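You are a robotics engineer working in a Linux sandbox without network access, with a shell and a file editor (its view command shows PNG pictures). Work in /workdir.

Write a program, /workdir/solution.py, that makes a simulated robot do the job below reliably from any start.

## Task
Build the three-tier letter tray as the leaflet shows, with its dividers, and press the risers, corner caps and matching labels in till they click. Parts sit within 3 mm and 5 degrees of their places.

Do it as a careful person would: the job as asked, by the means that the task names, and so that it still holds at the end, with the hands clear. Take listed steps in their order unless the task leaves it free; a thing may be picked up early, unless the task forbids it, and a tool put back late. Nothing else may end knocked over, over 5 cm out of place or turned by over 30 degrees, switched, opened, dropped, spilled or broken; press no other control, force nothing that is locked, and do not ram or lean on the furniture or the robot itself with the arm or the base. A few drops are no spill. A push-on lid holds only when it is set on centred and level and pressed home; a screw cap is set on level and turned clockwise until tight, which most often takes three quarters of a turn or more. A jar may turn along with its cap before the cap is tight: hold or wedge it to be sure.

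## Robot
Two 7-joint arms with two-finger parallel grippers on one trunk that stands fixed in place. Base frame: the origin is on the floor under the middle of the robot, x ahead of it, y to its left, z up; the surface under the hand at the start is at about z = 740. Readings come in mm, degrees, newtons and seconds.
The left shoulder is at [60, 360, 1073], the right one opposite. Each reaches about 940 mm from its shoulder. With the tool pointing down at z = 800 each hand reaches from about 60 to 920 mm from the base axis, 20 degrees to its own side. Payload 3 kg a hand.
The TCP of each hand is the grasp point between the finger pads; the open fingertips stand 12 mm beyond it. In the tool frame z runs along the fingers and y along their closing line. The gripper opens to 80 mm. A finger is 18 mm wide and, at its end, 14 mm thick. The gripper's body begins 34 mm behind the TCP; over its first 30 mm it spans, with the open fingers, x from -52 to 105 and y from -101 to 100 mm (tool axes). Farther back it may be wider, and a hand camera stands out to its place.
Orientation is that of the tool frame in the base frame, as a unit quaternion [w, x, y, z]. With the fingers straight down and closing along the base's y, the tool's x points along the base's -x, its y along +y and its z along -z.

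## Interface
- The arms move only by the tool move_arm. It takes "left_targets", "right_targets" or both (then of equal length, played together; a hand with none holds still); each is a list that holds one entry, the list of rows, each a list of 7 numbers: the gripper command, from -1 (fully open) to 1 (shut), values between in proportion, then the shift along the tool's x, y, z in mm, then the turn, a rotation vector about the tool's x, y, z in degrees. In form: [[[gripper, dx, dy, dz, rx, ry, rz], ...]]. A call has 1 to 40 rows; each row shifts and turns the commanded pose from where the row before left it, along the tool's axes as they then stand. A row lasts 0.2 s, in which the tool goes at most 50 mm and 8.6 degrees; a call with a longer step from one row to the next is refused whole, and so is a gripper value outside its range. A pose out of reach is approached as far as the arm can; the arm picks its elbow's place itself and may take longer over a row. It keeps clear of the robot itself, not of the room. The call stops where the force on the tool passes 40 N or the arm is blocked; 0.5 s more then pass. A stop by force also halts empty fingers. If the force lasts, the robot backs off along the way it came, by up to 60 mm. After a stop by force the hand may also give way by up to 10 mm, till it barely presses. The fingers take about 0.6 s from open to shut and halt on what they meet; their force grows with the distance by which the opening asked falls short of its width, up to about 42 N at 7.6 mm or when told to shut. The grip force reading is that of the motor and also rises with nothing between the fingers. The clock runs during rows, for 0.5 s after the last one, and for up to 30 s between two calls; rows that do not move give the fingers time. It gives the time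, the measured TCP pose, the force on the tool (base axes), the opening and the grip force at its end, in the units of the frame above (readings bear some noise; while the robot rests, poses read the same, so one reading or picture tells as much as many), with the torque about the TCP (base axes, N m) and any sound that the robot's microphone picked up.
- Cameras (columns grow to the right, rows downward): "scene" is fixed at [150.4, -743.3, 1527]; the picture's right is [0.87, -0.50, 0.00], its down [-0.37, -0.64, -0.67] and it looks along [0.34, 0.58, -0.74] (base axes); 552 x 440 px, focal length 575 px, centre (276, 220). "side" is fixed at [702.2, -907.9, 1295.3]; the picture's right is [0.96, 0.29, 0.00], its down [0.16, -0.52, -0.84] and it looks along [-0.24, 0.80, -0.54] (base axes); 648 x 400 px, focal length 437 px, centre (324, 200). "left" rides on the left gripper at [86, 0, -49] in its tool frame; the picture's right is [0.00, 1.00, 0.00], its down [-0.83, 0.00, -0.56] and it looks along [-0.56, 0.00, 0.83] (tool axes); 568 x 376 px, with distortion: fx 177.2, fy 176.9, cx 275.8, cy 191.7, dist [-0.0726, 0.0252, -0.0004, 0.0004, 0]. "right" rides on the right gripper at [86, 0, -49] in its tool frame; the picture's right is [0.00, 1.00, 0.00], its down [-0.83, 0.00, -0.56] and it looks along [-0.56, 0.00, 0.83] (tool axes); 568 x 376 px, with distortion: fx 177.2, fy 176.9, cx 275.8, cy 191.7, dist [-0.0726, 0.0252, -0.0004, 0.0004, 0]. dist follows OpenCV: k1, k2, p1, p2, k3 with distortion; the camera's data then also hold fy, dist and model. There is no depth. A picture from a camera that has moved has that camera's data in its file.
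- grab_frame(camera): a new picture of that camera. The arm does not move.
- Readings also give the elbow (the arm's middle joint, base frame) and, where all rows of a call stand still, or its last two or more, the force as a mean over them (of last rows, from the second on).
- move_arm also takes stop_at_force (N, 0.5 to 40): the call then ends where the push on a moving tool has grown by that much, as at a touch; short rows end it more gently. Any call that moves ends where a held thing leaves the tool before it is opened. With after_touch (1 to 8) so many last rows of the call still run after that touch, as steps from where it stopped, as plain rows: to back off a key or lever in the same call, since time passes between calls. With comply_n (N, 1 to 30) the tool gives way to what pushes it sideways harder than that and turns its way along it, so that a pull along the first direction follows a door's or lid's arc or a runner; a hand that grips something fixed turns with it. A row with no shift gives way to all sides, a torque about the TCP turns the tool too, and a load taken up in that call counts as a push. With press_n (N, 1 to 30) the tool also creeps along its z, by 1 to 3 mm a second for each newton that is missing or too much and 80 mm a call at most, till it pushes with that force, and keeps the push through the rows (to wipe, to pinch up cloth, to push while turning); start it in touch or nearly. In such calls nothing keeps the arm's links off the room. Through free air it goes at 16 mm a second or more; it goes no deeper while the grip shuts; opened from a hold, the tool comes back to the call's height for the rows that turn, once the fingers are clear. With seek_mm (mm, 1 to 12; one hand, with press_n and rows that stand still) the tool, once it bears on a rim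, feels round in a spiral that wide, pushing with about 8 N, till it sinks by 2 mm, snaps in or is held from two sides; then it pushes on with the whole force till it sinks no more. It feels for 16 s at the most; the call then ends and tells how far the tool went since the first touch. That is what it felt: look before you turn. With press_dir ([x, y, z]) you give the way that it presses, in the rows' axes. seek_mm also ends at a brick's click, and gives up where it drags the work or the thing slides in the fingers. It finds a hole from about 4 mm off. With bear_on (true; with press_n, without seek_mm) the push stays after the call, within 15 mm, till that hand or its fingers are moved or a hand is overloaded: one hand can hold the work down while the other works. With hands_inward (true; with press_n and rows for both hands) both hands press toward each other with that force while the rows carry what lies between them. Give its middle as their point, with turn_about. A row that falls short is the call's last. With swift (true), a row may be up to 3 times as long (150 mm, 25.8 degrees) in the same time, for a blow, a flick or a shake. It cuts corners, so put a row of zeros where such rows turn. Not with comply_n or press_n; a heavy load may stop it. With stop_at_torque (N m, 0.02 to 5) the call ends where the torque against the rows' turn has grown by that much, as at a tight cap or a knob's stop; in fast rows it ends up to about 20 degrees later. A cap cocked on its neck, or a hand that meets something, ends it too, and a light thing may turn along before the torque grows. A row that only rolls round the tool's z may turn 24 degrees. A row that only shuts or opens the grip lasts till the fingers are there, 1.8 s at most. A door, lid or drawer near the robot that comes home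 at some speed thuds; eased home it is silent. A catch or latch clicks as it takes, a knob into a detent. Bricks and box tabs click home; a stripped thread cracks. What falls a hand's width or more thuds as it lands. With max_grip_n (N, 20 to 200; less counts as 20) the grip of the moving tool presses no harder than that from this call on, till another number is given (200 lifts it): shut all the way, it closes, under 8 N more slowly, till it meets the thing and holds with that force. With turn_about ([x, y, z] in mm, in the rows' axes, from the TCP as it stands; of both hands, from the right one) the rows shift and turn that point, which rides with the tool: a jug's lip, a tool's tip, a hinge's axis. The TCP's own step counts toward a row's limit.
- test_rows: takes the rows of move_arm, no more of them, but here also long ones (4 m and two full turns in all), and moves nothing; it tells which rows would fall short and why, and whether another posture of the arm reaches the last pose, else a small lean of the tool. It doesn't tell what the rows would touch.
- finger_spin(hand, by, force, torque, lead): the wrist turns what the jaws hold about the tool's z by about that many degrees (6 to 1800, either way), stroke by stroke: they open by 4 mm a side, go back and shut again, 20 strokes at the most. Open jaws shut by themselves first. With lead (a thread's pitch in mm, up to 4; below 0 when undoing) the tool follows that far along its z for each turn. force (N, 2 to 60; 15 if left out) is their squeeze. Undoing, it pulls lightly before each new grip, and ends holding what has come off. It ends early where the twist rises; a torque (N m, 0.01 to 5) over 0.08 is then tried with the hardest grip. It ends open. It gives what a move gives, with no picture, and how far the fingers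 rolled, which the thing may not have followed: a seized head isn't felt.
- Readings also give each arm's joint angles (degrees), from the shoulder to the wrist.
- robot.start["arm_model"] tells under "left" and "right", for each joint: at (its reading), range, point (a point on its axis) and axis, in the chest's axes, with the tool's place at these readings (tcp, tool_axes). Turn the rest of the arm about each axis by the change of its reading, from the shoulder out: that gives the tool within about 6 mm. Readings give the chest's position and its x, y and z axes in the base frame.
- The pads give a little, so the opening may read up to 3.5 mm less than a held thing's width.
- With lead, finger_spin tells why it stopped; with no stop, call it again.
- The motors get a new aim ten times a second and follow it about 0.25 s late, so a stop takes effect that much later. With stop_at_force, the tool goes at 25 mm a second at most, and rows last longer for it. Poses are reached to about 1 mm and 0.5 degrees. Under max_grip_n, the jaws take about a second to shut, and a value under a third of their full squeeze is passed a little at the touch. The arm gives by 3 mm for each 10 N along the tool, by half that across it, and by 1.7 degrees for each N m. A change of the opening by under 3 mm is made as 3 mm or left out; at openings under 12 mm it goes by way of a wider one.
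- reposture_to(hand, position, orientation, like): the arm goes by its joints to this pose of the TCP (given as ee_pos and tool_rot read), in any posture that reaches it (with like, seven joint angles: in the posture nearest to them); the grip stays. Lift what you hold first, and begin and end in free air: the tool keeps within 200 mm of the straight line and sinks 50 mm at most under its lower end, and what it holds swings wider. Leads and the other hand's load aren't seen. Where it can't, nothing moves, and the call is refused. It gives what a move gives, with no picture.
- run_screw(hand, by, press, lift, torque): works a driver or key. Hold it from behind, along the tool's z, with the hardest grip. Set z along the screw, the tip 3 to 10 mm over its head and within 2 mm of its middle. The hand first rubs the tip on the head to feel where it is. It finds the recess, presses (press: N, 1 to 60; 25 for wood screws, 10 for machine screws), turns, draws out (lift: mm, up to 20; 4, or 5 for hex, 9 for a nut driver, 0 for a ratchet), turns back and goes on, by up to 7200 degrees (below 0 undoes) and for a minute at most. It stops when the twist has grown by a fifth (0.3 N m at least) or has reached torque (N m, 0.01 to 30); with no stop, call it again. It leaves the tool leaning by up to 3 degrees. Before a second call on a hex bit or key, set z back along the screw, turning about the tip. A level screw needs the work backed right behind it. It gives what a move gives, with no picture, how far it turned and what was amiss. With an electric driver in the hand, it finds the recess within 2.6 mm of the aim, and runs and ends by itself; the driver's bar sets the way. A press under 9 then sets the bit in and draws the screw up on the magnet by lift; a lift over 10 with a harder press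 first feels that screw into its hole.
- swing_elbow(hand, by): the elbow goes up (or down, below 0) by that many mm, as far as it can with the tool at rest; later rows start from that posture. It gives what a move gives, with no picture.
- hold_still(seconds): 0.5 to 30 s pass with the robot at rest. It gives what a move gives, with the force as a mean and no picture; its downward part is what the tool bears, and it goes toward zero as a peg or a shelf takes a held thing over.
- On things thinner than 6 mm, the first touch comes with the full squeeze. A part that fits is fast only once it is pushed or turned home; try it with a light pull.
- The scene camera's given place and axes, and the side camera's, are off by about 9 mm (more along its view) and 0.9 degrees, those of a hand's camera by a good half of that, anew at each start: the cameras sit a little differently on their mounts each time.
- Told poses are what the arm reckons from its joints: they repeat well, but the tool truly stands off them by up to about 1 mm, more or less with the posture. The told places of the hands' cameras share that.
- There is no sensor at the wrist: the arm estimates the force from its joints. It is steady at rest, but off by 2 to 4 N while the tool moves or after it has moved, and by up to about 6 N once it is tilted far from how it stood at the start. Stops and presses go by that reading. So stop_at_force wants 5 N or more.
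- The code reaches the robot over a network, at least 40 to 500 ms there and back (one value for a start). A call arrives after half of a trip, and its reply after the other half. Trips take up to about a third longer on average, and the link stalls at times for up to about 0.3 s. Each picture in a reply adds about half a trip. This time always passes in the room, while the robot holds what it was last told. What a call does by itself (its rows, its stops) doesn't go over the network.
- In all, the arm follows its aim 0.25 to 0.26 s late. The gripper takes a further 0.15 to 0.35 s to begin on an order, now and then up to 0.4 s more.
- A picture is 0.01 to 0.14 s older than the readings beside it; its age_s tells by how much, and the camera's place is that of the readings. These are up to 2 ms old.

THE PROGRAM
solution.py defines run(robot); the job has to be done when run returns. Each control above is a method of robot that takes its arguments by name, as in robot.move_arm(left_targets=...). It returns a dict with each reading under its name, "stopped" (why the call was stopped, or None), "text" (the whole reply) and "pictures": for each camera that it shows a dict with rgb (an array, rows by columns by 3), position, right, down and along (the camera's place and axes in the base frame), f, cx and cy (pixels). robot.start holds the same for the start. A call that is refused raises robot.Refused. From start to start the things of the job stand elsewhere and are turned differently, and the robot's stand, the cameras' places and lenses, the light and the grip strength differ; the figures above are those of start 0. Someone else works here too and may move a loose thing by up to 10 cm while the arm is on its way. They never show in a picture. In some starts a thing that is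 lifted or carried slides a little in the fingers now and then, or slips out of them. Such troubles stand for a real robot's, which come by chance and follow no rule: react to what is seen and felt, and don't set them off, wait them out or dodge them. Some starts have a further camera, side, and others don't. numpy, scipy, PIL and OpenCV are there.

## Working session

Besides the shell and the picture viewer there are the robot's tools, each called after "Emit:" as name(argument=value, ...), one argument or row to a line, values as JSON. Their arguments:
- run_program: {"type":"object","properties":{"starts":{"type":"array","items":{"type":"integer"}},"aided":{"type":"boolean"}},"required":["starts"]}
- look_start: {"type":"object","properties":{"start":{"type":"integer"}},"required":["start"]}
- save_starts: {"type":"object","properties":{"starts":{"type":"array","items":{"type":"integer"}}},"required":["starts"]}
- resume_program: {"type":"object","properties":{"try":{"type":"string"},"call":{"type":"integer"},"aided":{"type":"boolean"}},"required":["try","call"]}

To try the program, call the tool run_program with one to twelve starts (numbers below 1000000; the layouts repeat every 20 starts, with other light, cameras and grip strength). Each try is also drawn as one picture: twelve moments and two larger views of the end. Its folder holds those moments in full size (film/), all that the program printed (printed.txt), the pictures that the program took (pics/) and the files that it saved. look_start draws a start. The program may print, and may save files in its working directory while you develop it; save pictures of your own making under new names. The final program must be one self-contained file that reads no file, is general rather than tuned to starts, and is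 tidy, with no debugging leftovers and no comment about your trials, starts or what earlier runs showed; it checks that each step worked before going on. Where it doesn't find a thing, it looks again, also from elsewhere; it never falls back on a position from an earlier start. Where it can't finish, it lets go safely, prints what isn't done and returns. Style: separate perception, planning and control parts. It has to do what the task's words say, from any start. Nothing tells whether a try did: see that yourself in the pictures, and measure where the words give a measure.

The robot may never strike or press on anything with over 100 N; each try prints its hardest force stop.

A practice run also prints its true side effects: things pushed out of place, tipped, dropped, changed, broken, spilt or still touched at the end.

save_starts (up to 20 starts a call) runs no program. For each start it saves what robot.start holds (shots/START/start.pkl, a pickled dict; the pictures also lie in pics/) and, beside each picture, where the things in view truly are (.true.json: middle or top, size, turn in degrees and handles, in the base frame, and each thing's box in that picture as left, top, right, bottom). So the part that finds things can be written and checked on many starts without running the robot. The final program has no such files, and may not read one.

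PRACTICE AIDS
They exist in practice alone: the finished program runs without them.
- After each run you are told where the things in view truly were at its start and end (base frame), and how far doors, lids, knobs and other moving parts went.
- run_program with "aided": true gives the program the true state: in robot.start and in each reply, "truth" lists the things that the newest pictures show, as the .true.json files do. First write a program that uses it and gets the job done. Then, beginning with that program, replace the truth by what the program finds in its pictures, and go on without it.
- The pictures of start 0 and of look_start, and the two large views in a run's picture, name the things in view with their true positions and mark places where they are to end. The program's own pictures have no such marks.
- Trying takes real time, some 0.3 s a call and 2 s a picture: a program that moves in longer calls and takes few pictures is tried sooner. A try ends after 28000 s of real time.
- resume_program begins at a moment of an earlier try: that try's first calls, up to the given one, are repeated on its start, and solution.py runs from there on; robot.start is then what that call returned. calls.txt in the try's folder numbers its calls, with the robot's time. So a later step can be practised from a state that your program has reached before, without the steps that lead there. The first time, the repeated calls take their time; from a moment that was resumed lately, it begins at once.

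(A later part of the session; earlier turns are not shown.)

```bash
cd /workdir && wc -l src/*.py && cat src/00_head.py src/10_geometry.py
```

```text
    35 src/00_head.py
   403 src/10_geometry.py
   364 src/20_vision.py
   524 src/30_scene.py
   403 src/40_planning.py
   162 src/50_control.py
   177 src/55_lookout.py
   283 src/60_job.py
  2351 total
"""Build the three-tier letter tray in the order of its leaflet.

Lengths are in mm, angles in degrees, forces in newtons. A pose is a 4x4 matrix.

  geometry    poses, and the shapes of the parts and of the hand
  perception  finds the parts in the hand cameras' pictures and fits their edges
  planning    chooses grasps and routes that keep the hand clear of everything
  control     moves the arms and feels for contact
  job         the leaflet's steps, each checked before the next
"""
import collections
import contextlib
import copy
import functools
import itertools

import cv2
import numpy as np
from scipy.ndimage import maximum_filter
from scipy.optimize import minimize
from scipy.spatial import ConvexHull
from scipy.spatial.transform import Rotation


class Trouble(Exception):
    """A step did not go as it should have."""


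class OutOfReach(Trouble):
    """An arm could not follow its rows."""


class Lost(Exception):
    """The job cannot go on."""


# ======================================================================== geometry

UP = np.array([0.0, 0.0, 1.0])
SELF = np.eye(4)
TABLE_Z = 740.0


def pose(xyz=(0, 0, 0), yaw=0.0):
    c, s = np.cos(np.radians(yaw)), np.sin(np.radians(yaw))
    return np.array([[c, -s, 0, xyz[0]], [s, c, 0, xyz[1]], [0, 0, 1, xyz[2]], [0, 0, 0, 1]])


def pitched(angle):
    return twist([0, 0, 0, 0, angle, 0])


def twist(vector):
    """The pose with this shift (first three) and rotation vector (last three)."""
    matrix = np.eye(4)
    matrix[:3, :3] = Rotation.from_rotvec(np.asarray(vector[3:6], float), degrees=True).as_matrix()
    matrix[:3, 3] = vector[:3]
    return matrix


def untwist(matrix):
    return np.r_[matrix[:3, 3], Rotation.from_matrix(matrix[:3, :3]).as_rotvec(degrees=True)]


def inv(matrix):
    result = np.eye(4)
    result[:3, :3] = matrix[:3, :3].T
    result[:3, 3] = -matrix[:3, :3].T @ matrix[:3, 3]
    return result


def apply(matrix, points):
    return np.asarray(points, float) @ matrix[:3, :3].T + matrix[:3, 3]


def shifted(matrix, offset):
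    return pose(offset) @ matrix


def raised(matrix, height):
    return shifted(matrix, height * UP)


def nudged(matrix, vector):
    """Shift a pose and turn it about its own origin, both in the outer axes."""
    result = matrix.copy()
    result[:3, :3] = twist(vector)[:3, :3] @ matrix[:3, :3]
    result[:3, 3] += vector[:3]
    return result


def difference(a, b):
    """The vector that nudges pose b onto pose a."""
    turn = Rotation.from_matrix(a[:3, :3] @ b[:3, :3].T).as_rotvec(degrees=True)
    return np.r_[a[:3, 3] - b[:3, 3], turn]


def wrap(angle):
    return (angle + 180.0) % 360.0 - 180.0


def yaw_of(matrix):
    return np.degrees(np.arctan2(matrix[1, 0], matrix[0, 0]))


def at_height(matrix, z):
    return raised(matrix, z - matrix[2, 3])


def tilt_of(matrix):
    return np.degrees(np.arccos(np.clip(matrix[2, 2], -1, 1)))


def levelled(matrix, z):
    return pose((*matrix[:2, 3], z), yaw_of(matrix))


def tool_pose(xyz, yaw=0.0, pitch=0.0):
    """A tool that points down. At yaw 0 its camera is on the robot's side; pitch raises the camera."""
    return pose(xyz, yaw) @ pitched(pitch + 180)


def heading(tool):
    """The yaw that a tool would have if it were tipped straight down."""
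    return np.degrees(np.arctan2(-tool[1, 0] - tool[0, 1], tool[1, 1] - tool[0, 0]))


def lean(tool):
    """The rotation vector by which a tool is tipped from pointing straight down."""
    axis = np.array([tool[1, 2], -tool[0, 2], 0.0])
    return axis / (norm(axis) + 1e-9) * np.degrees(np.arctan2(norm(axis), -tool[2, 2]))


def norm(vectors):
    return np.linalg.norm(vectors, axis=-1)


class Edges:
    """Sample points on edges, with their tangents.

    dark points to the side known to be darker (or is zero), twin leads to a close parallel
    edge (or is zero), and weight says how far the edge is to be trusted.
    """

    FIELDS = ("point", "tangent", "dark", "twin", "weight")

    def __init__(self, point, tangent, dark=(0, 0, 0), twin=(0, 0, 0), weight=1.0):
        self.point = np.asarray(point, float).reshape(-1, 3)
        self.tangent, self.dark, self.twin = (
            np.broadcast_to(np.asarray(v, float), self.point.shape) for v in (tangent, dark, twin))
        self.weight = np.broadcast_to(np.asarray(weight, float), len(self.point))

    @staticmethod
    def join(parts):
        return Edges(*(np.concatenate([getattr(p, name) for p in parts]) for name in Edges.FIELDS))

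    @staticmethod
    def line(a, b, step=1.5, **kind):
        a, b = np.array(a, float), np.array(b, float)
        count = max(2, int(norm(b - a) / step))
        return Edges(a + (b - a) * ((np.arange(count) + 0.5) / count)[:, None], (b - a) / count, **kind)

    @staticmethod
    def ring(centre, radius, span=(0, 360), hole=False, step=1.0, **kind):
        arc = np.radians(span[1] - span[0])
        count = max(2, int(np.ceil(arc * radius / step)))
        angle = np.radians(span[0]) + arc * (np.arange(count) + 0.5) / count
        out = np.c_[np.cos(angle), np.sin(angle), np.zeros(count)]
        return Edges(np.array(centre) + radius * out, np.cross(UP, out) * arc * radius / count,
                     dark=-out * hole, **kind)

    def moved(self, matrix):
        turn = matrix[:3, :3].T
        return Edges(apply(matrix, self.point), self.tangent @ turn, self.dark @ turn,
                     self.twin @ turn, self.weight)

    def only(self, keep):
        return Edges(*(getattr(self, name)[keep] for name in Edges.FIELDS))


class Shape:
    """A rigid thing made of boxes and upright cones, with the edges that show in a picture."""

    def __init__(self, boxes=(), cones=(), edges=()):
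        self.boxes = np.sort(np.array(boxes, float).reshape(-1, 3, 2), axis=2)   # per axis: from, to
        self.cones = np.array(cones, float).reshape(-1, 6)                        # x, y, z0, z1, r0, r1
        self.edges = Edges.join(edges) if edges else None
        self.wires, self.skin = self._surface()
        self.hull = self.wires[ConvexHull(self.wires).vertices]
        self.low, self.high = self.hull.min(0), self.hull.max(0)
        self.middle = (self.low + self.high) / 2

    def _surface(self, step=5.0):
        """Points along the creases and round sides, and points spread over the whole surface."""
        wires, faces = [], []
        for box in self.boxes:
            axes = [np.linspace(lo, hi, 2 + int((hi - lo) / step)) for lo, hi in box]
            grid = np.stack(np.meshgrid(*axes, indexing="ij"), -1).reshape(-1, 3)
            on_face = (grid[:, :, None] == box).any(2)
            on_grid = (np.round(grid / step) % 3 == 0).any(1)
            wires.append(grid[on_face.sum(1) >= 2])
            faces.append(grid[(on_face.sum(1) == 1) & on_grid])
        for x, y, z0, z1, r0, r1 in self.cones:
            for share in np.linspace(0, 1, 2 + int((z1 - z0) / step)):
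                radius = r0 + share * (r1 - r0)
                wires.append(Edges.ring((x, y, z0 + share * (z1 - z0)), radius, step=min(step, radius)).point)
        return np.vstack(wires), np.vstack(wires + faces)

    def edges_from(self, eye):
        return self.edges

    def hides(self, eye, points, margin):
        """Which points this shape, grown by margin, hides from the eye."""
        way = points - eye
        hidden = np.zeros(len(points), bool)
        with np.errstate(all="ignore"):
            for box in self.boxes:
                t0, t1 = (box[:, 0] - margin - eye) / way, (box[:, 1] + margin - eye) / way
                enter, leave = np.minimum(t0, t1).max(1), np.maximum(t0, t1).min(1)
                hidden |= (enter < leave) & (enter < 1) & (leave > 0)
            for x, y, z0, z1, r0, r1 in self.cones:
                offset, radius = eye[:2] - (x, y), min(r0, r1) + margin
                a, b = (way[:, :2] ** 2).sum(1), way[:, :2] @ offset
                root = np.sqrt(b * b - a * (offset @ offset - radius ** 2))
                t0, t1 = (z0 - margin - eye[2]) / way[:, 2], (z1 + margin - eye[2]) / way[:, 2]
                enter = np.maximum((-b - root) / a, np.minimum(t0, t1))
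                leave = np.minimum((-b + root) / a, np.maximum(t0, t1))
                hidden |= (enter < leave) & (enter < 1) & (leave > 0)
        return hidden

    def distance(self, points):
        """How far the nearest of the points is from this shape; below zero if it is inside."""
        gaps = [np.maximum(self.boxes[:, :, :1] - points.T, points.T - self.boxes[:, :, 1:])]
        for x, y, z0, z1, r0, r1 in self.cones:
            across = np.hypot(points[:, 0] - x, points[:, 1] - y) - max(r0, r1)
            gaps.append([[across, z0 - points[:, 2], points[:, 2] - z1]])
        gaps = np.concatenate(gaps)
        return (np.sqrt((np.maximum(gaps, 0) ** 2).sum(1)) + np.minimum(gaps.max(1), 0)).min(initial=np.inf)


class Turned(Shape):
    """A part that is round about its z axis. Its profile lists (z, radius) from the bottom up."""

    def __init__(self, *profile):
        super().__init__(cones=[(0, 0, z0, z1, r0, r1) for (z0, r0), (z1, r1) in zip(profile, profile[1:]) if z1 > z0])
        self.profile = np.array([(profile[0][0], 0), *profile, (profile[-1][0], 0)], float)

    def edges_from(self, eye):
        """Its outline as seen from this point, and its sharp rims."""
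        (z, r), (dz, dr) = self.profile.T, np.diff(self.profile, axis=0).T
        toward = np.degrees(np.arctan2(eye[1], eye[0]))
        limit = (dz * r[:-1] + dr * (eye[2] - z[:-1])) / (dz * norm(eye[:2]) + 1e-9)
        facing = np.degrees(np.arccos(np.clip(limit, -1, 1)))        # how far round each face is seen
        bends = np.diff(np.degrees(np.arctan2(dz, dr)))
        parts = []
        for k, side in itertools.product(range(len(dz)), (-1, 1)):
            if 0 < facing[k] < 180:
                out = pose(yaw=toward + side * facing[k])[:3, 0]
                parts.append(Edges.line(r[k] * out + z[k] * UP, r[k + 1] * out + z[k + 1] * UP, 1.0, weight=0.7))
            if k and bends[k - 1] > 0:
                least, most = sorted(facing[k - 1:k + 1])
                span = toward + side * np.array([least * (bends[k - 1] < 60), most])
                if abs(span[1] - span[0]) > 3:
                    parts.append(Edges.ring(z[k] * UP, r[k], sorted(span), step=0.7))
        return Edges.join(parts)


def outline(xs, ys, z, inside_dark=False, trim=1.0, step=1.5, **kind):
    """The four edges of a level rectangle."""
    edges = []
    for sign, x, y in zip((1, -1), xs, ys):
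        edges.append(Edges.line((x, ys[0] + trim, z), (x, ys[1] - trim, z), min(step, 1.0),
                                dark=(sign * inside_dark, 0, 0), **kind))
        edges.append(Edges.line((xs[0] + trim, y, z), (xs[1] - trim, y, z), step,
                                dark=(0, sign * inside_dark, 0), **kind))
    return edges


def strip(a, b, across, **kind):
    """Both edges of a narrow face whose middle runs from a to b."""
    half = np.array(across, float) / 2
    return [Edges.line(a + s * half, b + s * half, twin=-2 * s * half, **kind) for s in (-1, 1)]


# A tray's origin is under the middle of its floor, and its label pocket is at -y.
TRAY_HEIGHT, TRAY_FLOOR, TEAL_FEET = 30.0, 2.5, 2.0
WALL_X, WALL_Y, WALL = 79.6, 109.3, 2.7
CORNERS = [(-88.0, -98.0), (88.0, -98.0), (-88.0, 98.0), (88.0, 98.0)]
POCKET_Y, POCKET_TOP, POCKET_FLOOR = -115.6, 13.8, 6.0
SLOT_YS, RIB_TOP = (-30.1, 39.9), 27.0
RISER_PIN, RISER_BODY, RISER_TOP = 8.0, 42.0, 53.8
CAP_PIN, CAP_HEAD = 7.5, 11.5
LABEL_SIZE, DIVIDER_SIZE = (48.0, 5.0, 28.0), (155.0, 3.0, 38.0)
RACK_SIZE, RACK_ROW, RACK_DEPTH = (330.0, 90.0, 14.0), 27.0, 8.0
RACK_HOLES, RACK_LABELS, RACK_DIVIDER = (-125.0, -75.0, -25.0, 25.0, 75.0, 125.0), (-128.0, -49.0), 78.0
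LEAFLET_SIZE, LEAFLET_LEAN = (425.0, 300.0), 30.0


def tray_shape(ribbed=False):
    top, half = TRAY_HEIGHT, WALL / 2
    width, length = WALL_X + half, WALL_Y + half
    boxes = [[(-width, width), (-length, length), (0, TRAY_FLOOR)],
             [(-width, width), (WALL_Y - half, length), (0, top)],
             [(-width, width), (-length - 1, half - WALL_Y), (0, POCKET_TOP)],
             [(-29, 29), (-122, -length), (0, POCKET_TOP)]]
    edges = outline((-24.4, 24.4), (POCKET_Y - 2.8, POCKET_Y + 2.8), POCKET_TOP, inside_dark=True)
    edges += strip((-76, WALL_Y, top), (76, WALL_Y, top), (0, WALL, 0), step=4, weight=0.4)
    edges.append(Edges.line((-26, -121.1, POCKET_TOP), (26, -121.1, POCKET_TOP), 3, weight=0.4))
    for s in (-1, 1):
        edges += strip((s * 31, -WALL_Y, POCKET_TOP), (s * 76, -WALL_Y, POCKET_TOP), (0, WALL, 0), step=4, weight=0.4)
        boxes.append([(s * (WALL_X - half), s * width), (-length, length), (0, top)])
        edges += strip((s * WALL_X, -88, top), (s * WALL_X, 88, top), (WALL, 0, 0), step=4, weight=0.4)
        for y, side in itertools.product(SLOT_YS * ribbed, (-1, 1)):
            boxes.append([(s * 72.3, s * WALL_X), (y + side * 2.1, y + side * 4.65), (0, RIB_TOP)])
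            edges += strip((s * 73, y + side * 3.4, RIB_TOP), (s * 77.5, y + side * 3.4, RIB_TOP), (0, 2.5, 0), step=0.5)
    for x, y in CORNERS:
        outward = 0 if x > 0 else 180
        edges.append(Edges.ring((x, y, top), 4.05, hole=True, step=0.8))
        edges.append(Edges.ring((x, y, top), 9.0, (outward - 120, outward + 120)))
    return Shape(boxes, [(x, y, 0, top, 9, 9) for x, y in CORNERS], edges)


def plate_shape(size, panel=()):
    """A label or divider standing on its lower edge, with its length along x. panel is drawn on both faces."""
    x, y, top = size[0] / 2, size[1] / 2, size[2]
    edges = [edge.moved(twist([0, s * y, 0, 90, 0, 0])) for edge in panel for s in (-1, 1)]
    for z in (0, top):
        edges += strip((1 - x, 0, z), (x - 1, 0, z), (0, 2 * y, 0))
        edges += [Edges.line((s * x, 0.5 - y, z), (s * x, y - 0.5, z), step=0.5) for s in (-1, 1)]
    for s in (-1, 1):
        edges += strip((s * x, 0, 1), (s * x, 0, top - 1), (0, 2 * y, 0), step=1.0)
    return Shape([[(-x, x), (-y, y), (0, top)]], edges=edges)


def rack_shape():
    """The dark block that the small parts stand in; its origin is in the middle of its top."""
    x, y = RACK_SIZE[0] / 2, RACK_SIZE[1] / 2
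    edges = outline((-x, x), (-y, y), 0, step=3) + outline((-x, x), (-y, y), -RACK_SIZE[2], True, step=3, weight=0.5)
    return Shape([[(-x, x), (-y, y), (-RACK_SIZE[2], 0)]], edges=edges)


def leaflet_shape():
    """The board on its stand, with z up the board from the middle of its lower edge and x into it."""
    y, top = LEAFLET_SIZE[0] / 2, LEAFLET_SIZE[1]
    edges = [Edges.line((0, -y, 1), (0, y, 1), 5, dark=(0, 0, -1))]
    edges += [Edges.line((0, s * y, 0), (0, s * y, top), 5, dark=(0, s, 0)) for s in (-1, 1)]
    return Shape([[(0, 40), (-y, y), (0, top)]], edges=edges)


# The hand, in the tool's frame.
PAD_X, PAD_TOP, PAD_TIP, PAD_THICKNESS, FINGER_TIP = 9.64, -4.5, 9.7, 9.2, 12.0
PINCH = pose((0, 0, 4))         # what a part turns about between the pads
PALM = Shape([[(-24, 24), (-101, 101), (-112, -34)]])
HAND = Shape([PALM.boxes[0], [(-52, -24), (-17, 17), (-81, -42)], [(66, 113), (-22, 22), (-85, -36)],
              [(24, 75), (-6, 6), (-98, -64)], [(0, 68), (0, 90), (-160, -110)]], [(0, 0, -300, -108, 46, 46)])
WRIST = Shape([[(-46, 140), (-60, 50), (-295, -155)], [(55, 121), (0, 132), (-262, -153)],     # x is toward the shoulder
               [(33, 143), (0, 132), (-250, -166)]])


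@functools.lru_cache(maxsize=None)
def fingers(opening):
    """Both fingers at this opening. Their edges are those of the pads."""
    boxes, edges = [], []
    for s in (-1, 1):
        for x, (y0, y1), zs in ((9.6, (0, 14.5), (-6, FINGER_TIP)), (10, (8, 20), (-13, -6)),
                                (11, (12, 26), (-22, -13)), (12, (10, 26.5), (-34, -22))):
            boxes.append([(-x, x), (s * (opening / 2 + y0), s * (opening / 2 + y1)), zs])
        inner, outer = s * (opening / 2 + 1.5), s * (opening / 2 + PAD_THICKNESS)
        edges += [Edges.line((PAD_X, inner, PAD_TIP), (PAD_X, outer - s, PAD_TIP), 0.7, dark=(0, 0, -1)),
                  Edges.line((-PAD_X, inner, PAD_TOP), (-PAD_X, outer - s, PAD_TOP), 0.7, dark=(1, 0, 0)),
                  Edges.line((PAD_X, outer, PAD_TOP + 1), (PAD_X, outer, PAD_TIP - 1), 1.0, dark=(0, -s, 0)),
                  Edges.line((PAD_X - 2, outer, PAD_TOP), (1 - PAD_X, outer, PAD_TOP), 1.5, dark=(0, -s, 0))]
    return Shape(boxes, edges=edges)


TRAY, RIBBED_TRAY = tray_shape(), tray_shape(ribbed=True)
RACK, LEAFLET = rack_shape(), leaflet_shape()
TABLE_EDGE = Shape([[(0, 2), (-600, 600), (-4, -2)]], edges=[Edges.line((0, -600, 0), (0, 600, 0))])
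HOLE = Shape(cones=[(0, 0, -RACK_DEPTH, -1, 4, 4)], edges=[Edges.ring((0, 0, 0), 4.1, hole=True, step=0.8)])
# A riser's or a cap's origin is in the middle of the shoulder over its lower pin.
RISER = Turned((-RISER_PIN, 2.8), (2 - RISER_PIN, 3.9), (0, 3.9), (0, 7), (RISER_BODY, 7), (RISER_BODY, 3.7),
               (RISER_TOP - 5, 3.7), (RISER_TOP, 1.5))
CAP = Turned((-CAP_PIN, 2.7), (1.5 - CAP_PIN, 3.55), (0, 3.55), (0, 9), (CAP_HEAD - 2.5, 9), (CAP_HEAD - 0.7, 8.3),
             (CAP_HEAD, 6.5))
CAP_RESTS = (0, 50, 90, 180)            # its tilt on its pin, on pin and rim, on its side, on its head
LABEL = plate_shape(LABEL_SIZE, outline((-20.3, 20.3), (10.5, 24.9), 0, weight=0.4))
DIVIDER = plate_shape(DIVIDER_SIZE)
TRAYS = (TRAY, RIBBED_TRAY)


def lowest(shape, where):
    return apply(where, shape.hull)[:, 2].min()


def mismatch(shape, a, b):
    """How far a shape at one pose stands out from the same shape at another."""
    offsets = np.abs(apply(inv(b) @ a, shape.hull) - shape.middle) - (shape.high - shape.middle)
    return norm(np.maximum(offsets, 0)).max()


def resting(shape, turned, xy, floor):
    """The pose of a shape that is turned like this, has its middle over xy and touches the height floor."""
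    where = shifted(turned, (*(xy - apply(turned, shape.middle)[:2]), 0))
    return raised(where, floor - lowest(shape, where))


class Thing:
    """Something on the table. Its pose is kept relative to whatever it stands in or is held by."""

    def __init__(self, name, shape, local, parent=None):
        self.name, self.shape, self.local, self.parent = name, shape, local, parent
        self.fitted = False             # it is in its place in the letter tray
        self.sure = True                # it has not moved since it was last seen
        self.row = None                 # of a rack: the y of its holes

    @property
    def pose(self):
        return self.local if self.parent is None else self.parent.pose @ self.local

    @pose.setter
    def pose(self, value):
        self.local = value if self.parent is None else inv(self.parent.pose) @ value

    @property
    def middle(self):
        return apply(self.pose, self.shape.middle)

    @property
    def root(self):
        return self.parent.root if isinstance(self.parent, Thing) else self

    def attach(self, parent, local=None):
        world = self.pose
        self.parent = parent
        if local is None:
            self.pose = world
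        else:
            self.local = local
```

```bash
cd /workdir && cat src/40_planning.py
```

```text
# ======================================================================== planning

SIDES = {"left": 1, "right": -1}
OPPOSITE = {"left": "right", "right": "left"}
WRIST_RANGE, STEEPEST = 150.0, 55.0
ROOMY = 15.0                # a gap beyond this is as good as any

# The leaflet's steps, part by part: which part goes into which tray, and where.
Step = collections.namedtuple("Step", "name tray seat")


def tier(colour, corner_part):
    return ([Step(colour + " label", colour + " tray", pose((0, POCKET_Y, POCKET_FLOOR)))]
            + [Step(corner_part, colour + " tray", pose((*corner, TRAY_HEIGHT))) for corner in CORNERS])


ON_RISERS = pose((0, 0, TRAY_HEIGHT + RISER_BODY))
STEPS = [*tier("teal", "riser"), Step("orange tray", "teal tray", ON_RISERS),
         *tier("orange", "riser"), Step("cream tray", "orange tray", ON_RISERS),
         *tier("cream", "cap"), *(Step("divider", "cream tray", pose((0, y, TRAY_FLOOR))) for y in SLOT_YS)]


def shoulder(side):
    return np.array([60.0, 360.0 * SIDES[side], 1073.0])


def wrist_of(tool):
    return tool[:3, 3] - 210 * tool[:3, 2]


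def wrist_middle(side, tool):
    """The heading that a tool in this place has when the wrist is in the middle of its range."""
    x, y, _ = wrist_of(tool) - shoulder(side)
    return np.degrees(np.arctan2(y, x)) - 45.0 * SIDES[side]


def wrist_turn(side, tool):
    return wrap(heading(tool) - wrist_middle(side, tool))


def strain(side, tool):
    """How awkward a pose is for an arm: 0 if easy, infinite if out of its range."""
    reach = norm((wrist_of(tool) - shoulder(side))[:2])
    turn = abs(wrist_turn(side, tool))
    across = -tool[1, 3] * SIDES[side]
    if turn > WRIST_RANGE or not 260 < reach < 780 or across > 300:
        return np.inf
    return max(0, turn - 100) / 40 + max(0, reach - 520) / 100 + max(0, 330 - reach) / 50 + max(0, across - 100) / 50


def work_strain(side, tool):
    """The same for a pose in which a part is taken up or pushed home, which goes best with the tool upright."""
    tilt = norm(lean(tool))
    return strain(side, tool) + tilt / 10 if tilt < STEEPEST else np.inf


def between(side, stops, step, turn=8.0):
    """Poses that follow on from the first stop through the others, with the wrist going the way that it can."""
    spans = [np.r_[t[:3, 3], wrist_middle(side, t) + wrist_turn(side, t), lean(t)] for t in stops]
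    poses = []
    for a, b in zip(spans, spans[1:]):
        count = np.ceil(max(norm(b[:3] - a[:3]) / step, (abs(b[3] - a[3]) + norm(b[4:] - a[4:])) / turn, 1e-6))
        poses += [nudged(tool_pose(c[:3], c[3]), [0, 0, 0, *c[4:]]) for c in np.linspace(a, b, int(count) + 1)[1:]]
    return poses


def backed_off(tool, distance):
    return tool @ pose((0, 0, -distance))


def viewpoint(eye, yaw=0.0, pitch=20.0):
    """The tool's pose that puts its camera at eye."""
    tool = tool_pose((0, 0, 0), yaw, pitch)
    return shifted(tool, eye - (tool @ NOMINAL_MOUNT)[:3, 3])


class Obstacles:
    """All that a hand must keep clear of."""

    def __init__(self, placed_shapes):
        points = np.vstack([apply(where, shape.skin) for shape, where in placed_shapes] + [[0, 0, 0]])
        self.points = np.asfortranarray(points[np.argsort(points[:, 2])])
        self.known = {}

    def gap(self, shape, where, beside=False):
        """How far a shape is from the obstacles; with beside, only from those that reach up to it."""
        hull = apply(where, shape.hull)
        low, high, bottom = hull.min(0) - ROOMY - 3, hull.max(0) + ROOMY + 3, hull[:, 2].min()
        level = self.points[slice(*np.searchsorted(self.points[:, 2], (bottom - 0.7 if beside else low[2], high[2])))]
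        x, y, _ = level.T
        local = apply(inv(where), level[(x > low[0]) & (x < high[0]) & (y > low[1]) & (y < high[1])])
        near = ((local > shape.low - ROOMY - 3) & (local < shape.high + ROOMY + 3)).all(1)
        above_table = ROOMY if beside and bottom > TABLE_Z + 0.7 else bottom - TABLE_Z
        return min(shape.distance(local[near]), above_table)

    def hand_gap(self, side, tool, opening):
        """The least gap of the fingers, the hand and the wrist, up to ROOMY."""
        toward = apply(inv(tool), shoulder(side))
        wrist = tool @ pose(yaw=np.degrees(np.arctan2(toward[1], toward[0])))
        gap = ROOMY
        for shape, where, margin in ((HAND, tool, 2), (fingers(round(opening)), tool, 0), (WRIST, wrist, 2)):
            if gap > 0:
                gap = min(gap, self.gap(shape, where, beside=not margin) - margin)
        return gap

    def cost(self, side, tool, opening):
        """What speaks against bringing a hand straight down to this pose; infinite if it cannot be done."""
        key = (side, round(opening), *np.round(tool[:3].ravel(), 1))
            cost, gap = work_strain(side, tool), ROOMY
            for height in (0, 15, 40, 80, 140):
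                if np.isfinite(cost) and gap > 1:
                    gap = min(gap, self.hand_gap(side, raised(tool, height), opening))
            self.known[key] = cost + tightness(gap)

    def clear_height(self, side, tool, opening):
        """This pose, raised if need be till the hand has room."""
        while self.hand_gap(side, tool, opening) < ROOMY - 3:
            tool = raised(tool, 15)
        return tool

    def route(self, side, start, end, opening, load=None):
        """Stops that lead up from start, across as low as is safe, and down to end. load is (shape, in the tool)."""
        def clear(tool):
            carried = load is None or self.gap(load[0], tool @ load[1]) >= ROOMY - 3
            return carried and self.hand_gap(side, tool, opening) >= ROOMY - 5

        halfway = between(side, [start, end], 20.0)
        halfway = halfway[len(halfway) // 2]
        detour = shifted(halfway, (min(start[0, 3], end[0, 3], 400.0) - halfway[0, 3], 0, 0))
        for z in max(start[2, 3], end[2, 3], TABLE_Z + 75) + np.arange(0, 300, 15):
            for corners in ([start, end], [start, detour, end]):
                stops = [at_height(corner, z) for corner in corners]
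                if all(clear(tool) for tool in between(side, stops, 20.0)[::-1] + stops[:1]):
                    return stops + [end]
        raise Trouble(f"there is no free way for the {side} arm")


def tightness(gap):
    return max(20 / gap - 20 / ROOMY, 0) if gap > 1 else np.inf


# A hold is the tool's pose in a part's own frame, the width that the jaws read there give or take slack, and their
# opening before and after. Only a hold from the top leaves the part free to go into its seat.
Hold = collections.namedtuple("Hold", "tool width slack opening cost from_top")
ALL_ROUND, ALONG, ACROSS, LEANS = range(0, 360, 15), (0, 180), (90, 270), (0, -12, 12, -24, 24)
ON_HEAD, ON_SIDE, ASKEW = [pitched(180)], [pitched(-90)], [pitched(-CAP_RESTS[1])]
ON_FACE, ON_END = ([pose(yaw=turn) @ pitched(-90) for turn in turns] for turns in (ACROSS, ALONG))


def holds(width, tips, yaws, pitches=(0,), spots=((0, 0),), rests=None, cost=0.0):
    """Holds over some spots, with the fingertips down to the height tips, on a part that stands or rests like this."""
    found = []
    for rest, spot, yaw, pitch in itertools.product(rests or [SELF], spots, yaws, pitches):
        depth = FINGER_TIP * np.cos(np.radians(pitch)) + PAD_X * abs(np.sin(np.radians(pitch)))
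        opening = width + (12 if width < 25 else 8)
        tool = rest @ tool_pose((*spot, tips + depth), yaw, pitch)
        found.append(Hold(tool, width, 2.5 if rests else 1.5, opening, cost, not rests))
    return found


def rough_holds(part):
    """Ways to pinch a stray from above however it lies, good only for moving it. The jaws turn it as they shut."""
    found = []
    for yaw in ALL_ROUND:
        frame = pose((*part.middle[:2], 0), yaw)
        x, y, z = apply(inv(frame) @ part.pose, part.shape.wires).T
        for along in max(np.ptp(x) / 2 - PAD_X, 4) * np.array([0, -1, 1]):
            near = np.abs(x - along) < PAD_X + 3
            width, across = np.ptp(y[near]), (y[near].min() + y[near].max()) / 2
            deepest = max(z[near].min() + 1, z.max() - 36)
            for tips in {deepest, max(deepest, z[near].max() - 9)} if width < 68 else ():
                found += holds(width, tips, [0], LEANS + (36, 46), [(along, across)], [inv(part.pose) @ frame],
                               cost=4 + width / 8 + abs(along) / 30 + (tips - deepest) / 5)
    return [hold._replace(slack=hold.width - 1.5) for hold in found]


TRAY_HOLDS = [hold for x, side in itertools.product((-WALL_X, WALL_X), (-1, 1))
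              for hold in holds(2.8, 6, [90 * side], spots=[(x, -12 * side)])]
HOLDS = {
    TRAY: TRAY_HOLDS,
    RIBBED_TRAY: TRAY_HOLDS,
    RISER: (holds(13.1, 14, ALL_ROUND, LEANS) + holds(13.1, -12, ALL_ROUND, rests=ON_HEAD, cost=1)
            + holds(13.1, -5, ALONG, LEANS, [(4, 0)], ON_SIDE)
            + holds(13.1, -5, ALONG, LEANS, [(23, 0), (36, 0)], ON_SIDE, cost=1)
            + holds(60.0, -5, ACROSS, (0,), [(23, -4), (23, 0), (23, 4)], ON_SIDE, cost=3)),
    CAP: (holds(16.7, 2.5, ALL_ROUND, LEANS + (-36, 36))
          + holds(6.3, -7, ALONG, (0,), [(-11, 0)], ON_SIDE, cost=1)
          + holds(6.3, 0.5, ALL_ROUND, rests=ON_HEAD, cost=1)
          + holds(16.7, -9, ALL_ROUND, LEANS, rests=ON_HEAD)
          + holds(16.7, -6, ALONG, LEANS, [(5, 0)], ON_SIDE) + holds(18.0, -6, ACROSS, LEANS, [(2, 0)], ON_SIDE, cost=2)
          + holds(16.7, -5, ALONG, LEANS, [(5, 0)], ASKEW) + holds(18.0, -5, ACROSS, LEANS, [(4, 0)], ASKEW, cost=3)),
    LABEL: (holds(4.1, 13, ALONG, LEANS) + holds(47.0, 13, ACROSS, cost=4) + holds(47.0, 17, ACROSS, cost=5)
            + holds(47.0, -1.5, ALONG, (0,), [(2, 0), (6, 0), (14, 0)], ON_FACE)
            + holds(27.0, -1.5, ACROSS, (0,), [(14, 0)], ON_FACE)
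            + holds(4.1, -9, ALONG, rests=ON_HEAD) + holds(4.1, 14, ALONG, (0,), [(10, 0)], ON_END)),
    DIVIDER: (holds(2.3, 24, ALONG, LEANS) + holds(2.3, 24, ALONG, (0,), [(-25, 0), (25, 0)], cost=2)
              + holds(37.0, -0.5, ACROSS, (0,), [(19, -58), (19, 0), (19, 58)], ON_FACE)),
}
SYMMETRY = {RISER: ALL_ROUND, CAP: ALL_ROUND, LABEL: ALONG, DIVIDER: ALONG, TRAY: (0,), RIBBED_TRAY: (0,)}


def all_holds(part):
    return HOLDS[part.shape] + (rough_holds(part) if part.parent is None and part.shape in SMALL else [])


# An arm takes a part by a hold and brings it to the pose goal. There the other hand may take it over by a second hold.
Plan = collections.namedtuple("Plan", "cost side hold goal second")


def best_seating(obstacles, side, shape, hold, seat):
    """The best way for a hand to bring what it holds into a seat: its cost, and the part's pose there."""
    best = (np.inf, None)
    for turn in SYMMETRY[shape]:
        where = seat @ pose(yaw=turn)
        if work_strain(side, where @ hold.tool) < best[0]:
            cost = obstacles.cost(side, where @ hold.tool, hold.opening)
            best = min(best, (cost, where), key=lambda entry: entry[0])
    return best


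def ranked_plans(scene, part, usable, go_on):
    """Plans that begin by taking a part up, cheapest first. go_on gives the further cost, the goal and the second hold."""
    obstacles = Obstacles(scene.apart_from(part))
    where, ready = part.pose, []
    options = [(hold.cost + work_strain(side, where @ hold.tool), side, hold) for hold in usable for side in SIDES]
    for least, side, hold in sorted((o for o in options if np.isfinite(o[0])), key=lambda option: option[0]):
        while ready and ready[0].cost <= least:
            yield ready.pop(0)
        cost = hold.cost + obstacles.cost(side, where @ hold.tool, hold.opening)
        if np.isfinite(cost):
            more, goal, second = go_on(obstacles, side, hold)
            if np.isfinite(more):
                ready = sorted(ready + [Plan(cost + more, side, hold, goal, second)], key=lambda plan: plan.cost)
    yield from ready


def direct_plans(scene, part, seat):
    """Plans in which one hand brings a part to its seat."""
    return ranked_plans(scene, part, [hold for hold in HOLDS[part.shape] if hold.from_top],
                        lambda obstacles, side, hold: (*best_seating(obstacles, side, part.shape, hold, seat), None))


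def meeting_pose(side, giver, taker, place):
    """The pose of a part at which two hands on it, each from its own side, lean alike."""
    half = np.arccos(np.clip(giver[:3, 2] @ taker[:3, 2], -1, 1)) / 2
    inward, down = np.array([0, -SIDES[side] * np.sin(half), 0]), -UP * np.cos(half)
    turn, _ = Rotation.align_vectors([down + inward, down - inward, (-1, 0, 1)],
                                     [giver[:3, 2], taker[:3, 2], giver[:3, 0]], [1, 1, 0.001])
    return twist([*place, *turn.as_rotvec(degrees=True)])


def finger_gap(first, second):
    """The least gap between the fingers of two hands that pass a part from one hold to another."""
    offset = inv(first.tool) @ second.tool
    pairs = [(fingers(round(a)), fingers(round(b))) for a, b in (
        (first.width, second.opening), (first.width, second.width), (first.opening, second.width))]
    return min(min(a.distance(apply(offset, b.wires)), b.distance(apply(inv(offset), a.wires))) for a, b in pairs)


def handover_plans(scene, part, seat):
    """Plans for a part that lies on its side or head: one hand turns it up, the other takes it from the top."""
    top = max(apply(thing.pose, thing.shape.high)[2] for thing in scene.things if thing.shape is not LEAFLET)
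    place = (460, 0, max(top + 100, 920))
    seconds = [hold for hold in HOLDS[part.shape] if hold.from_top and norm(lean(hold.tool)) < 1
               and round(heading(hold.tool)) % 90 == 0]
    seconds += [hold._replace(tool=raised(hold.tool, 6), cost=hold.cost + 1) for hold in seconds if part.shape is not CAP]

    def go_on(obstacles, side, hold):
        best, other = (np.inf, None, None), OPPOSITE[side]
        for second in seconds:
            goal = meeting_pose(side, hold.tool, second.tool, place)
            giver, taker = goal @ hold.tool, goal @ second.tool
            cost = second.cost + strain(side, giver) + strain(other, taker)
            if cost < best[0]:
                cost += tightness(finger_gap(hold, second)) / 4
            if cost < best[0]:
                cost += tightness(min(Obstacles([(HAND, giver)]).hand_gap(other, taker, second.opening),
                                      obstacles.hand_gap(side, giver, 80), obstacles.hand_gap(other, taker, 80)))
            if cost < best[0]:
                cost += best_seating(obstacles, other, part.shape, second, seat)[0]
                best = min(best, (cost, goal, second), key=lambda entry: entry[0])
        return best

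    passable = [hold for hold in HOLDS[part.shape] if not hold.from_top and norm(lean(part.pose @ hold.tool)) < STEEPEST]
    return ranked_plans(scene, part, [hold for hold in passable if any(finger_gap(hold, s) > 1 for s in seconds)], go_on)


def seating_plans(scene, part, seat):
    return itertools.chain(direct_plans(scene, part, seat), handover_plans(scene, part, seat))


def resting_places(scene, part, turned):
    """Poses in which a part, tilted like this, could rest on the bare table away from the stack, nearest first."""
    obstacles = Obstacles(scene.apart_from(part))
    room = 35 + norm(part.shape.high - part.shape.low) / 2 * (part.shape in SMALL)
    stack, taken = scene["teal tray"].middle[:2], [part.middle[:2]]
    for spot in sorted(scene.bare, key=lambda spot: norm(spot - part.middle[:2])):
        if (norm(spot - stack) > 260 and norm(spot - taken).min() > 40 and scene.floor_under(spot) == TABLE_Z
                and norm(obstacles.points[:, :2] - spot).min() > room):
            taken.append(spot)
            for turn in (0, 90, -90, 180):
                goal = resting(part.shape, pose(yaw=turn) @ turned, spot, TABLE_Z)
                if obstacles.gap(part.shape, raised(goal, 2), beside=True) > ROOMY - 3:
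                    yield goal


def best_setting_down(obstacles, side, hold, goals):
    """The first of some goals at which a hand can set a part down with ease, or else the best: its cost, and that goal."""
    best = (np.inf, None)
    for goal in goals:
        tool = raised(goal @ hold.tool, 2)
        if work_strain(side, tool) < best[0]:
            best = min(best, (obstacles.cost(side, tool, hold.opening), goal), key=lambda entry: entry[0])
        if best[0] < 1 + norm(lean(tool)) / 10:
            break
    return best


def foreseen(scene, part, steps):
    """The scene as it will be when a part is wanted, that part in it, and its seat. Strays are wanted first."""
    future = scene.copy()
    twin = future.things[scene.things.index(part)]
    wanted = [index for index, step in enumerate(steps) if step.name == part.name][0 if part.parent is None else -1]
    for step in steps[:wanted]:
        for other in [thing for thing in future.spare(step.name) if thing is not twin][:1]:
            other.attach(future[step.tray], step.seat)
            other.fitted = True
    return future, twin, future[steps[wanted].tray].pose @ steps[wanted].seat


def shifting_plans(scene, part, steps):
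    """Plans that only move a part, if they can to a place from which it can be brought to its seat when it is wanted."""
    future, twin, seat = foreseen(scene, part, steps)

    def handy(goal):
        twin.attach(None, goal)
        return any(seating_plans(future, twin, seat))

    places = list(itertools.islice(resting_places(scene, part, part.pose), 28))
    goals = list(itertools.islice(filter(handy, places), 8)) or places[:8]
    return ranked_plans(scene, part, all_holds(part),
                        lambda obstacles, side, hold: (*best_setting_down(obstacles, side, hold, goals), None))


def sliding_plans(scene, part):
    """Plans that slide the stack, by its top tray, just so far off a part that a hand has room to take that part."""
    base, top = scene.stack()[0], scene.stack()[-1]
    around, beside = Obstacles(scene.apart_from(part, *scene.family(base))), apply(part.pose, part.shape.wires)

    def gap(shift):
        return base.shape.distance(apply(inv(shifted(base.pose, shift)), beside))

    def go_on(obstacles, side, hold):
        return work_strain(side, goal @ hold.tool), goal, None

    for length, yaw in itertools.product((20, 40, 65, 95, 130), range(0, 360, 45)):
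        shift = (base.pose @ pose(yaw=yaw))[:3, 0] * length
        way = np.linspace(0, 1, 2 + length // 15)[1:, None] * shift
        if all(around.gap(base.shape, shifted(base.pose, s)) > -0.1 and gap(s) > gap(0 * s) - 1 for s in way):
            future, goal = scene.copy(), shifted(top.pose, shift)
            future["teal tray"].pose = shifted(base.pose, shift)
            twin = future.things[scene.things.index(part)]
            if any(ranked_plans(future, twin, all_holds(part), lambda *_: (0, None, None))):
                yield from ranked_plans(scene, top, HOLDS[top.shape], go_on)


def taking_order(scene, steps):
    """The parts that would do for the next step: strays, then those that the growing stack will hem in most."""
    def effort(*situation):
        return next((plan.cost for plan in direct_plans(*situation)), 100)

    def rank(part):
        return (effort(scene, part, seat) * 1.3 - effort(*foreseen(scene, part, steps))
                + norm(part.middle - seat[:3, 3]) / 300)

    seat, parts = scene[steps[0].tray].pose @ steps[0].seat, scene.spare(steps[0].name)
    return [part for part in parts if part.parent is None] + sorted((p for p in parts if p.parent is not None), key=rank)


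def close_viewpoints(scene, part, reachable):
    """Two poses, as (side, tool), from which one arm's camera sees a part from close by and from different sides."""
    obstacles = Obstacles(scene.apart_from())
    size = norm(part.shape.high - part.shape.low)
    points = apply(part.pose, part.shape.wires[::1 + len(part.shape.wires) // 12])
    slopes = (60, 45, 30) if part.shape is CAP else (30, 45)         # from above, a cap's head hides its pin
    options = []
    for yaw, rise, slope in itertools.product(range(0, 360, 30), (0, 25, 55, 95, 150, 220), slopes):
        eye = part.middle + pose(yaw=yaw)[:3, :3] @ (-np.tan(np.radians(slope)), 0, 1) * (65 + size / 2 + rise)
        hidden = np.any([shape.hides(apply(inv(where), eye), apply(inv(where), points), 1)
                         for shape, where in scene.apart_from(part, part.parent)], axis=0).mean()
        tool, cost = viewpoint(eye, yaw, 0), norm(eye - part.middle) / 40 + 10 * hidden + abs(slope - slopes[0]) / 7
        options += [(cost + strain(side, tool), side, tool) for side in SIDES]
    chosen = []
    for cost, side, tool in sorted(options, key=lambda option: option[0]):
        differs = all(side == s and 55 < abs(wrap(heading(tool) - heading(t))) < 155 for s, t in chosen)
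        if len(chosen) < 2 and differs and np.isfinite(cost):
            if obstacles.cost(side, tool, 80) - strain(side, tool) < 1 and reachable(side, tool):
                chosen.append((side, tool))
    return chosen
```

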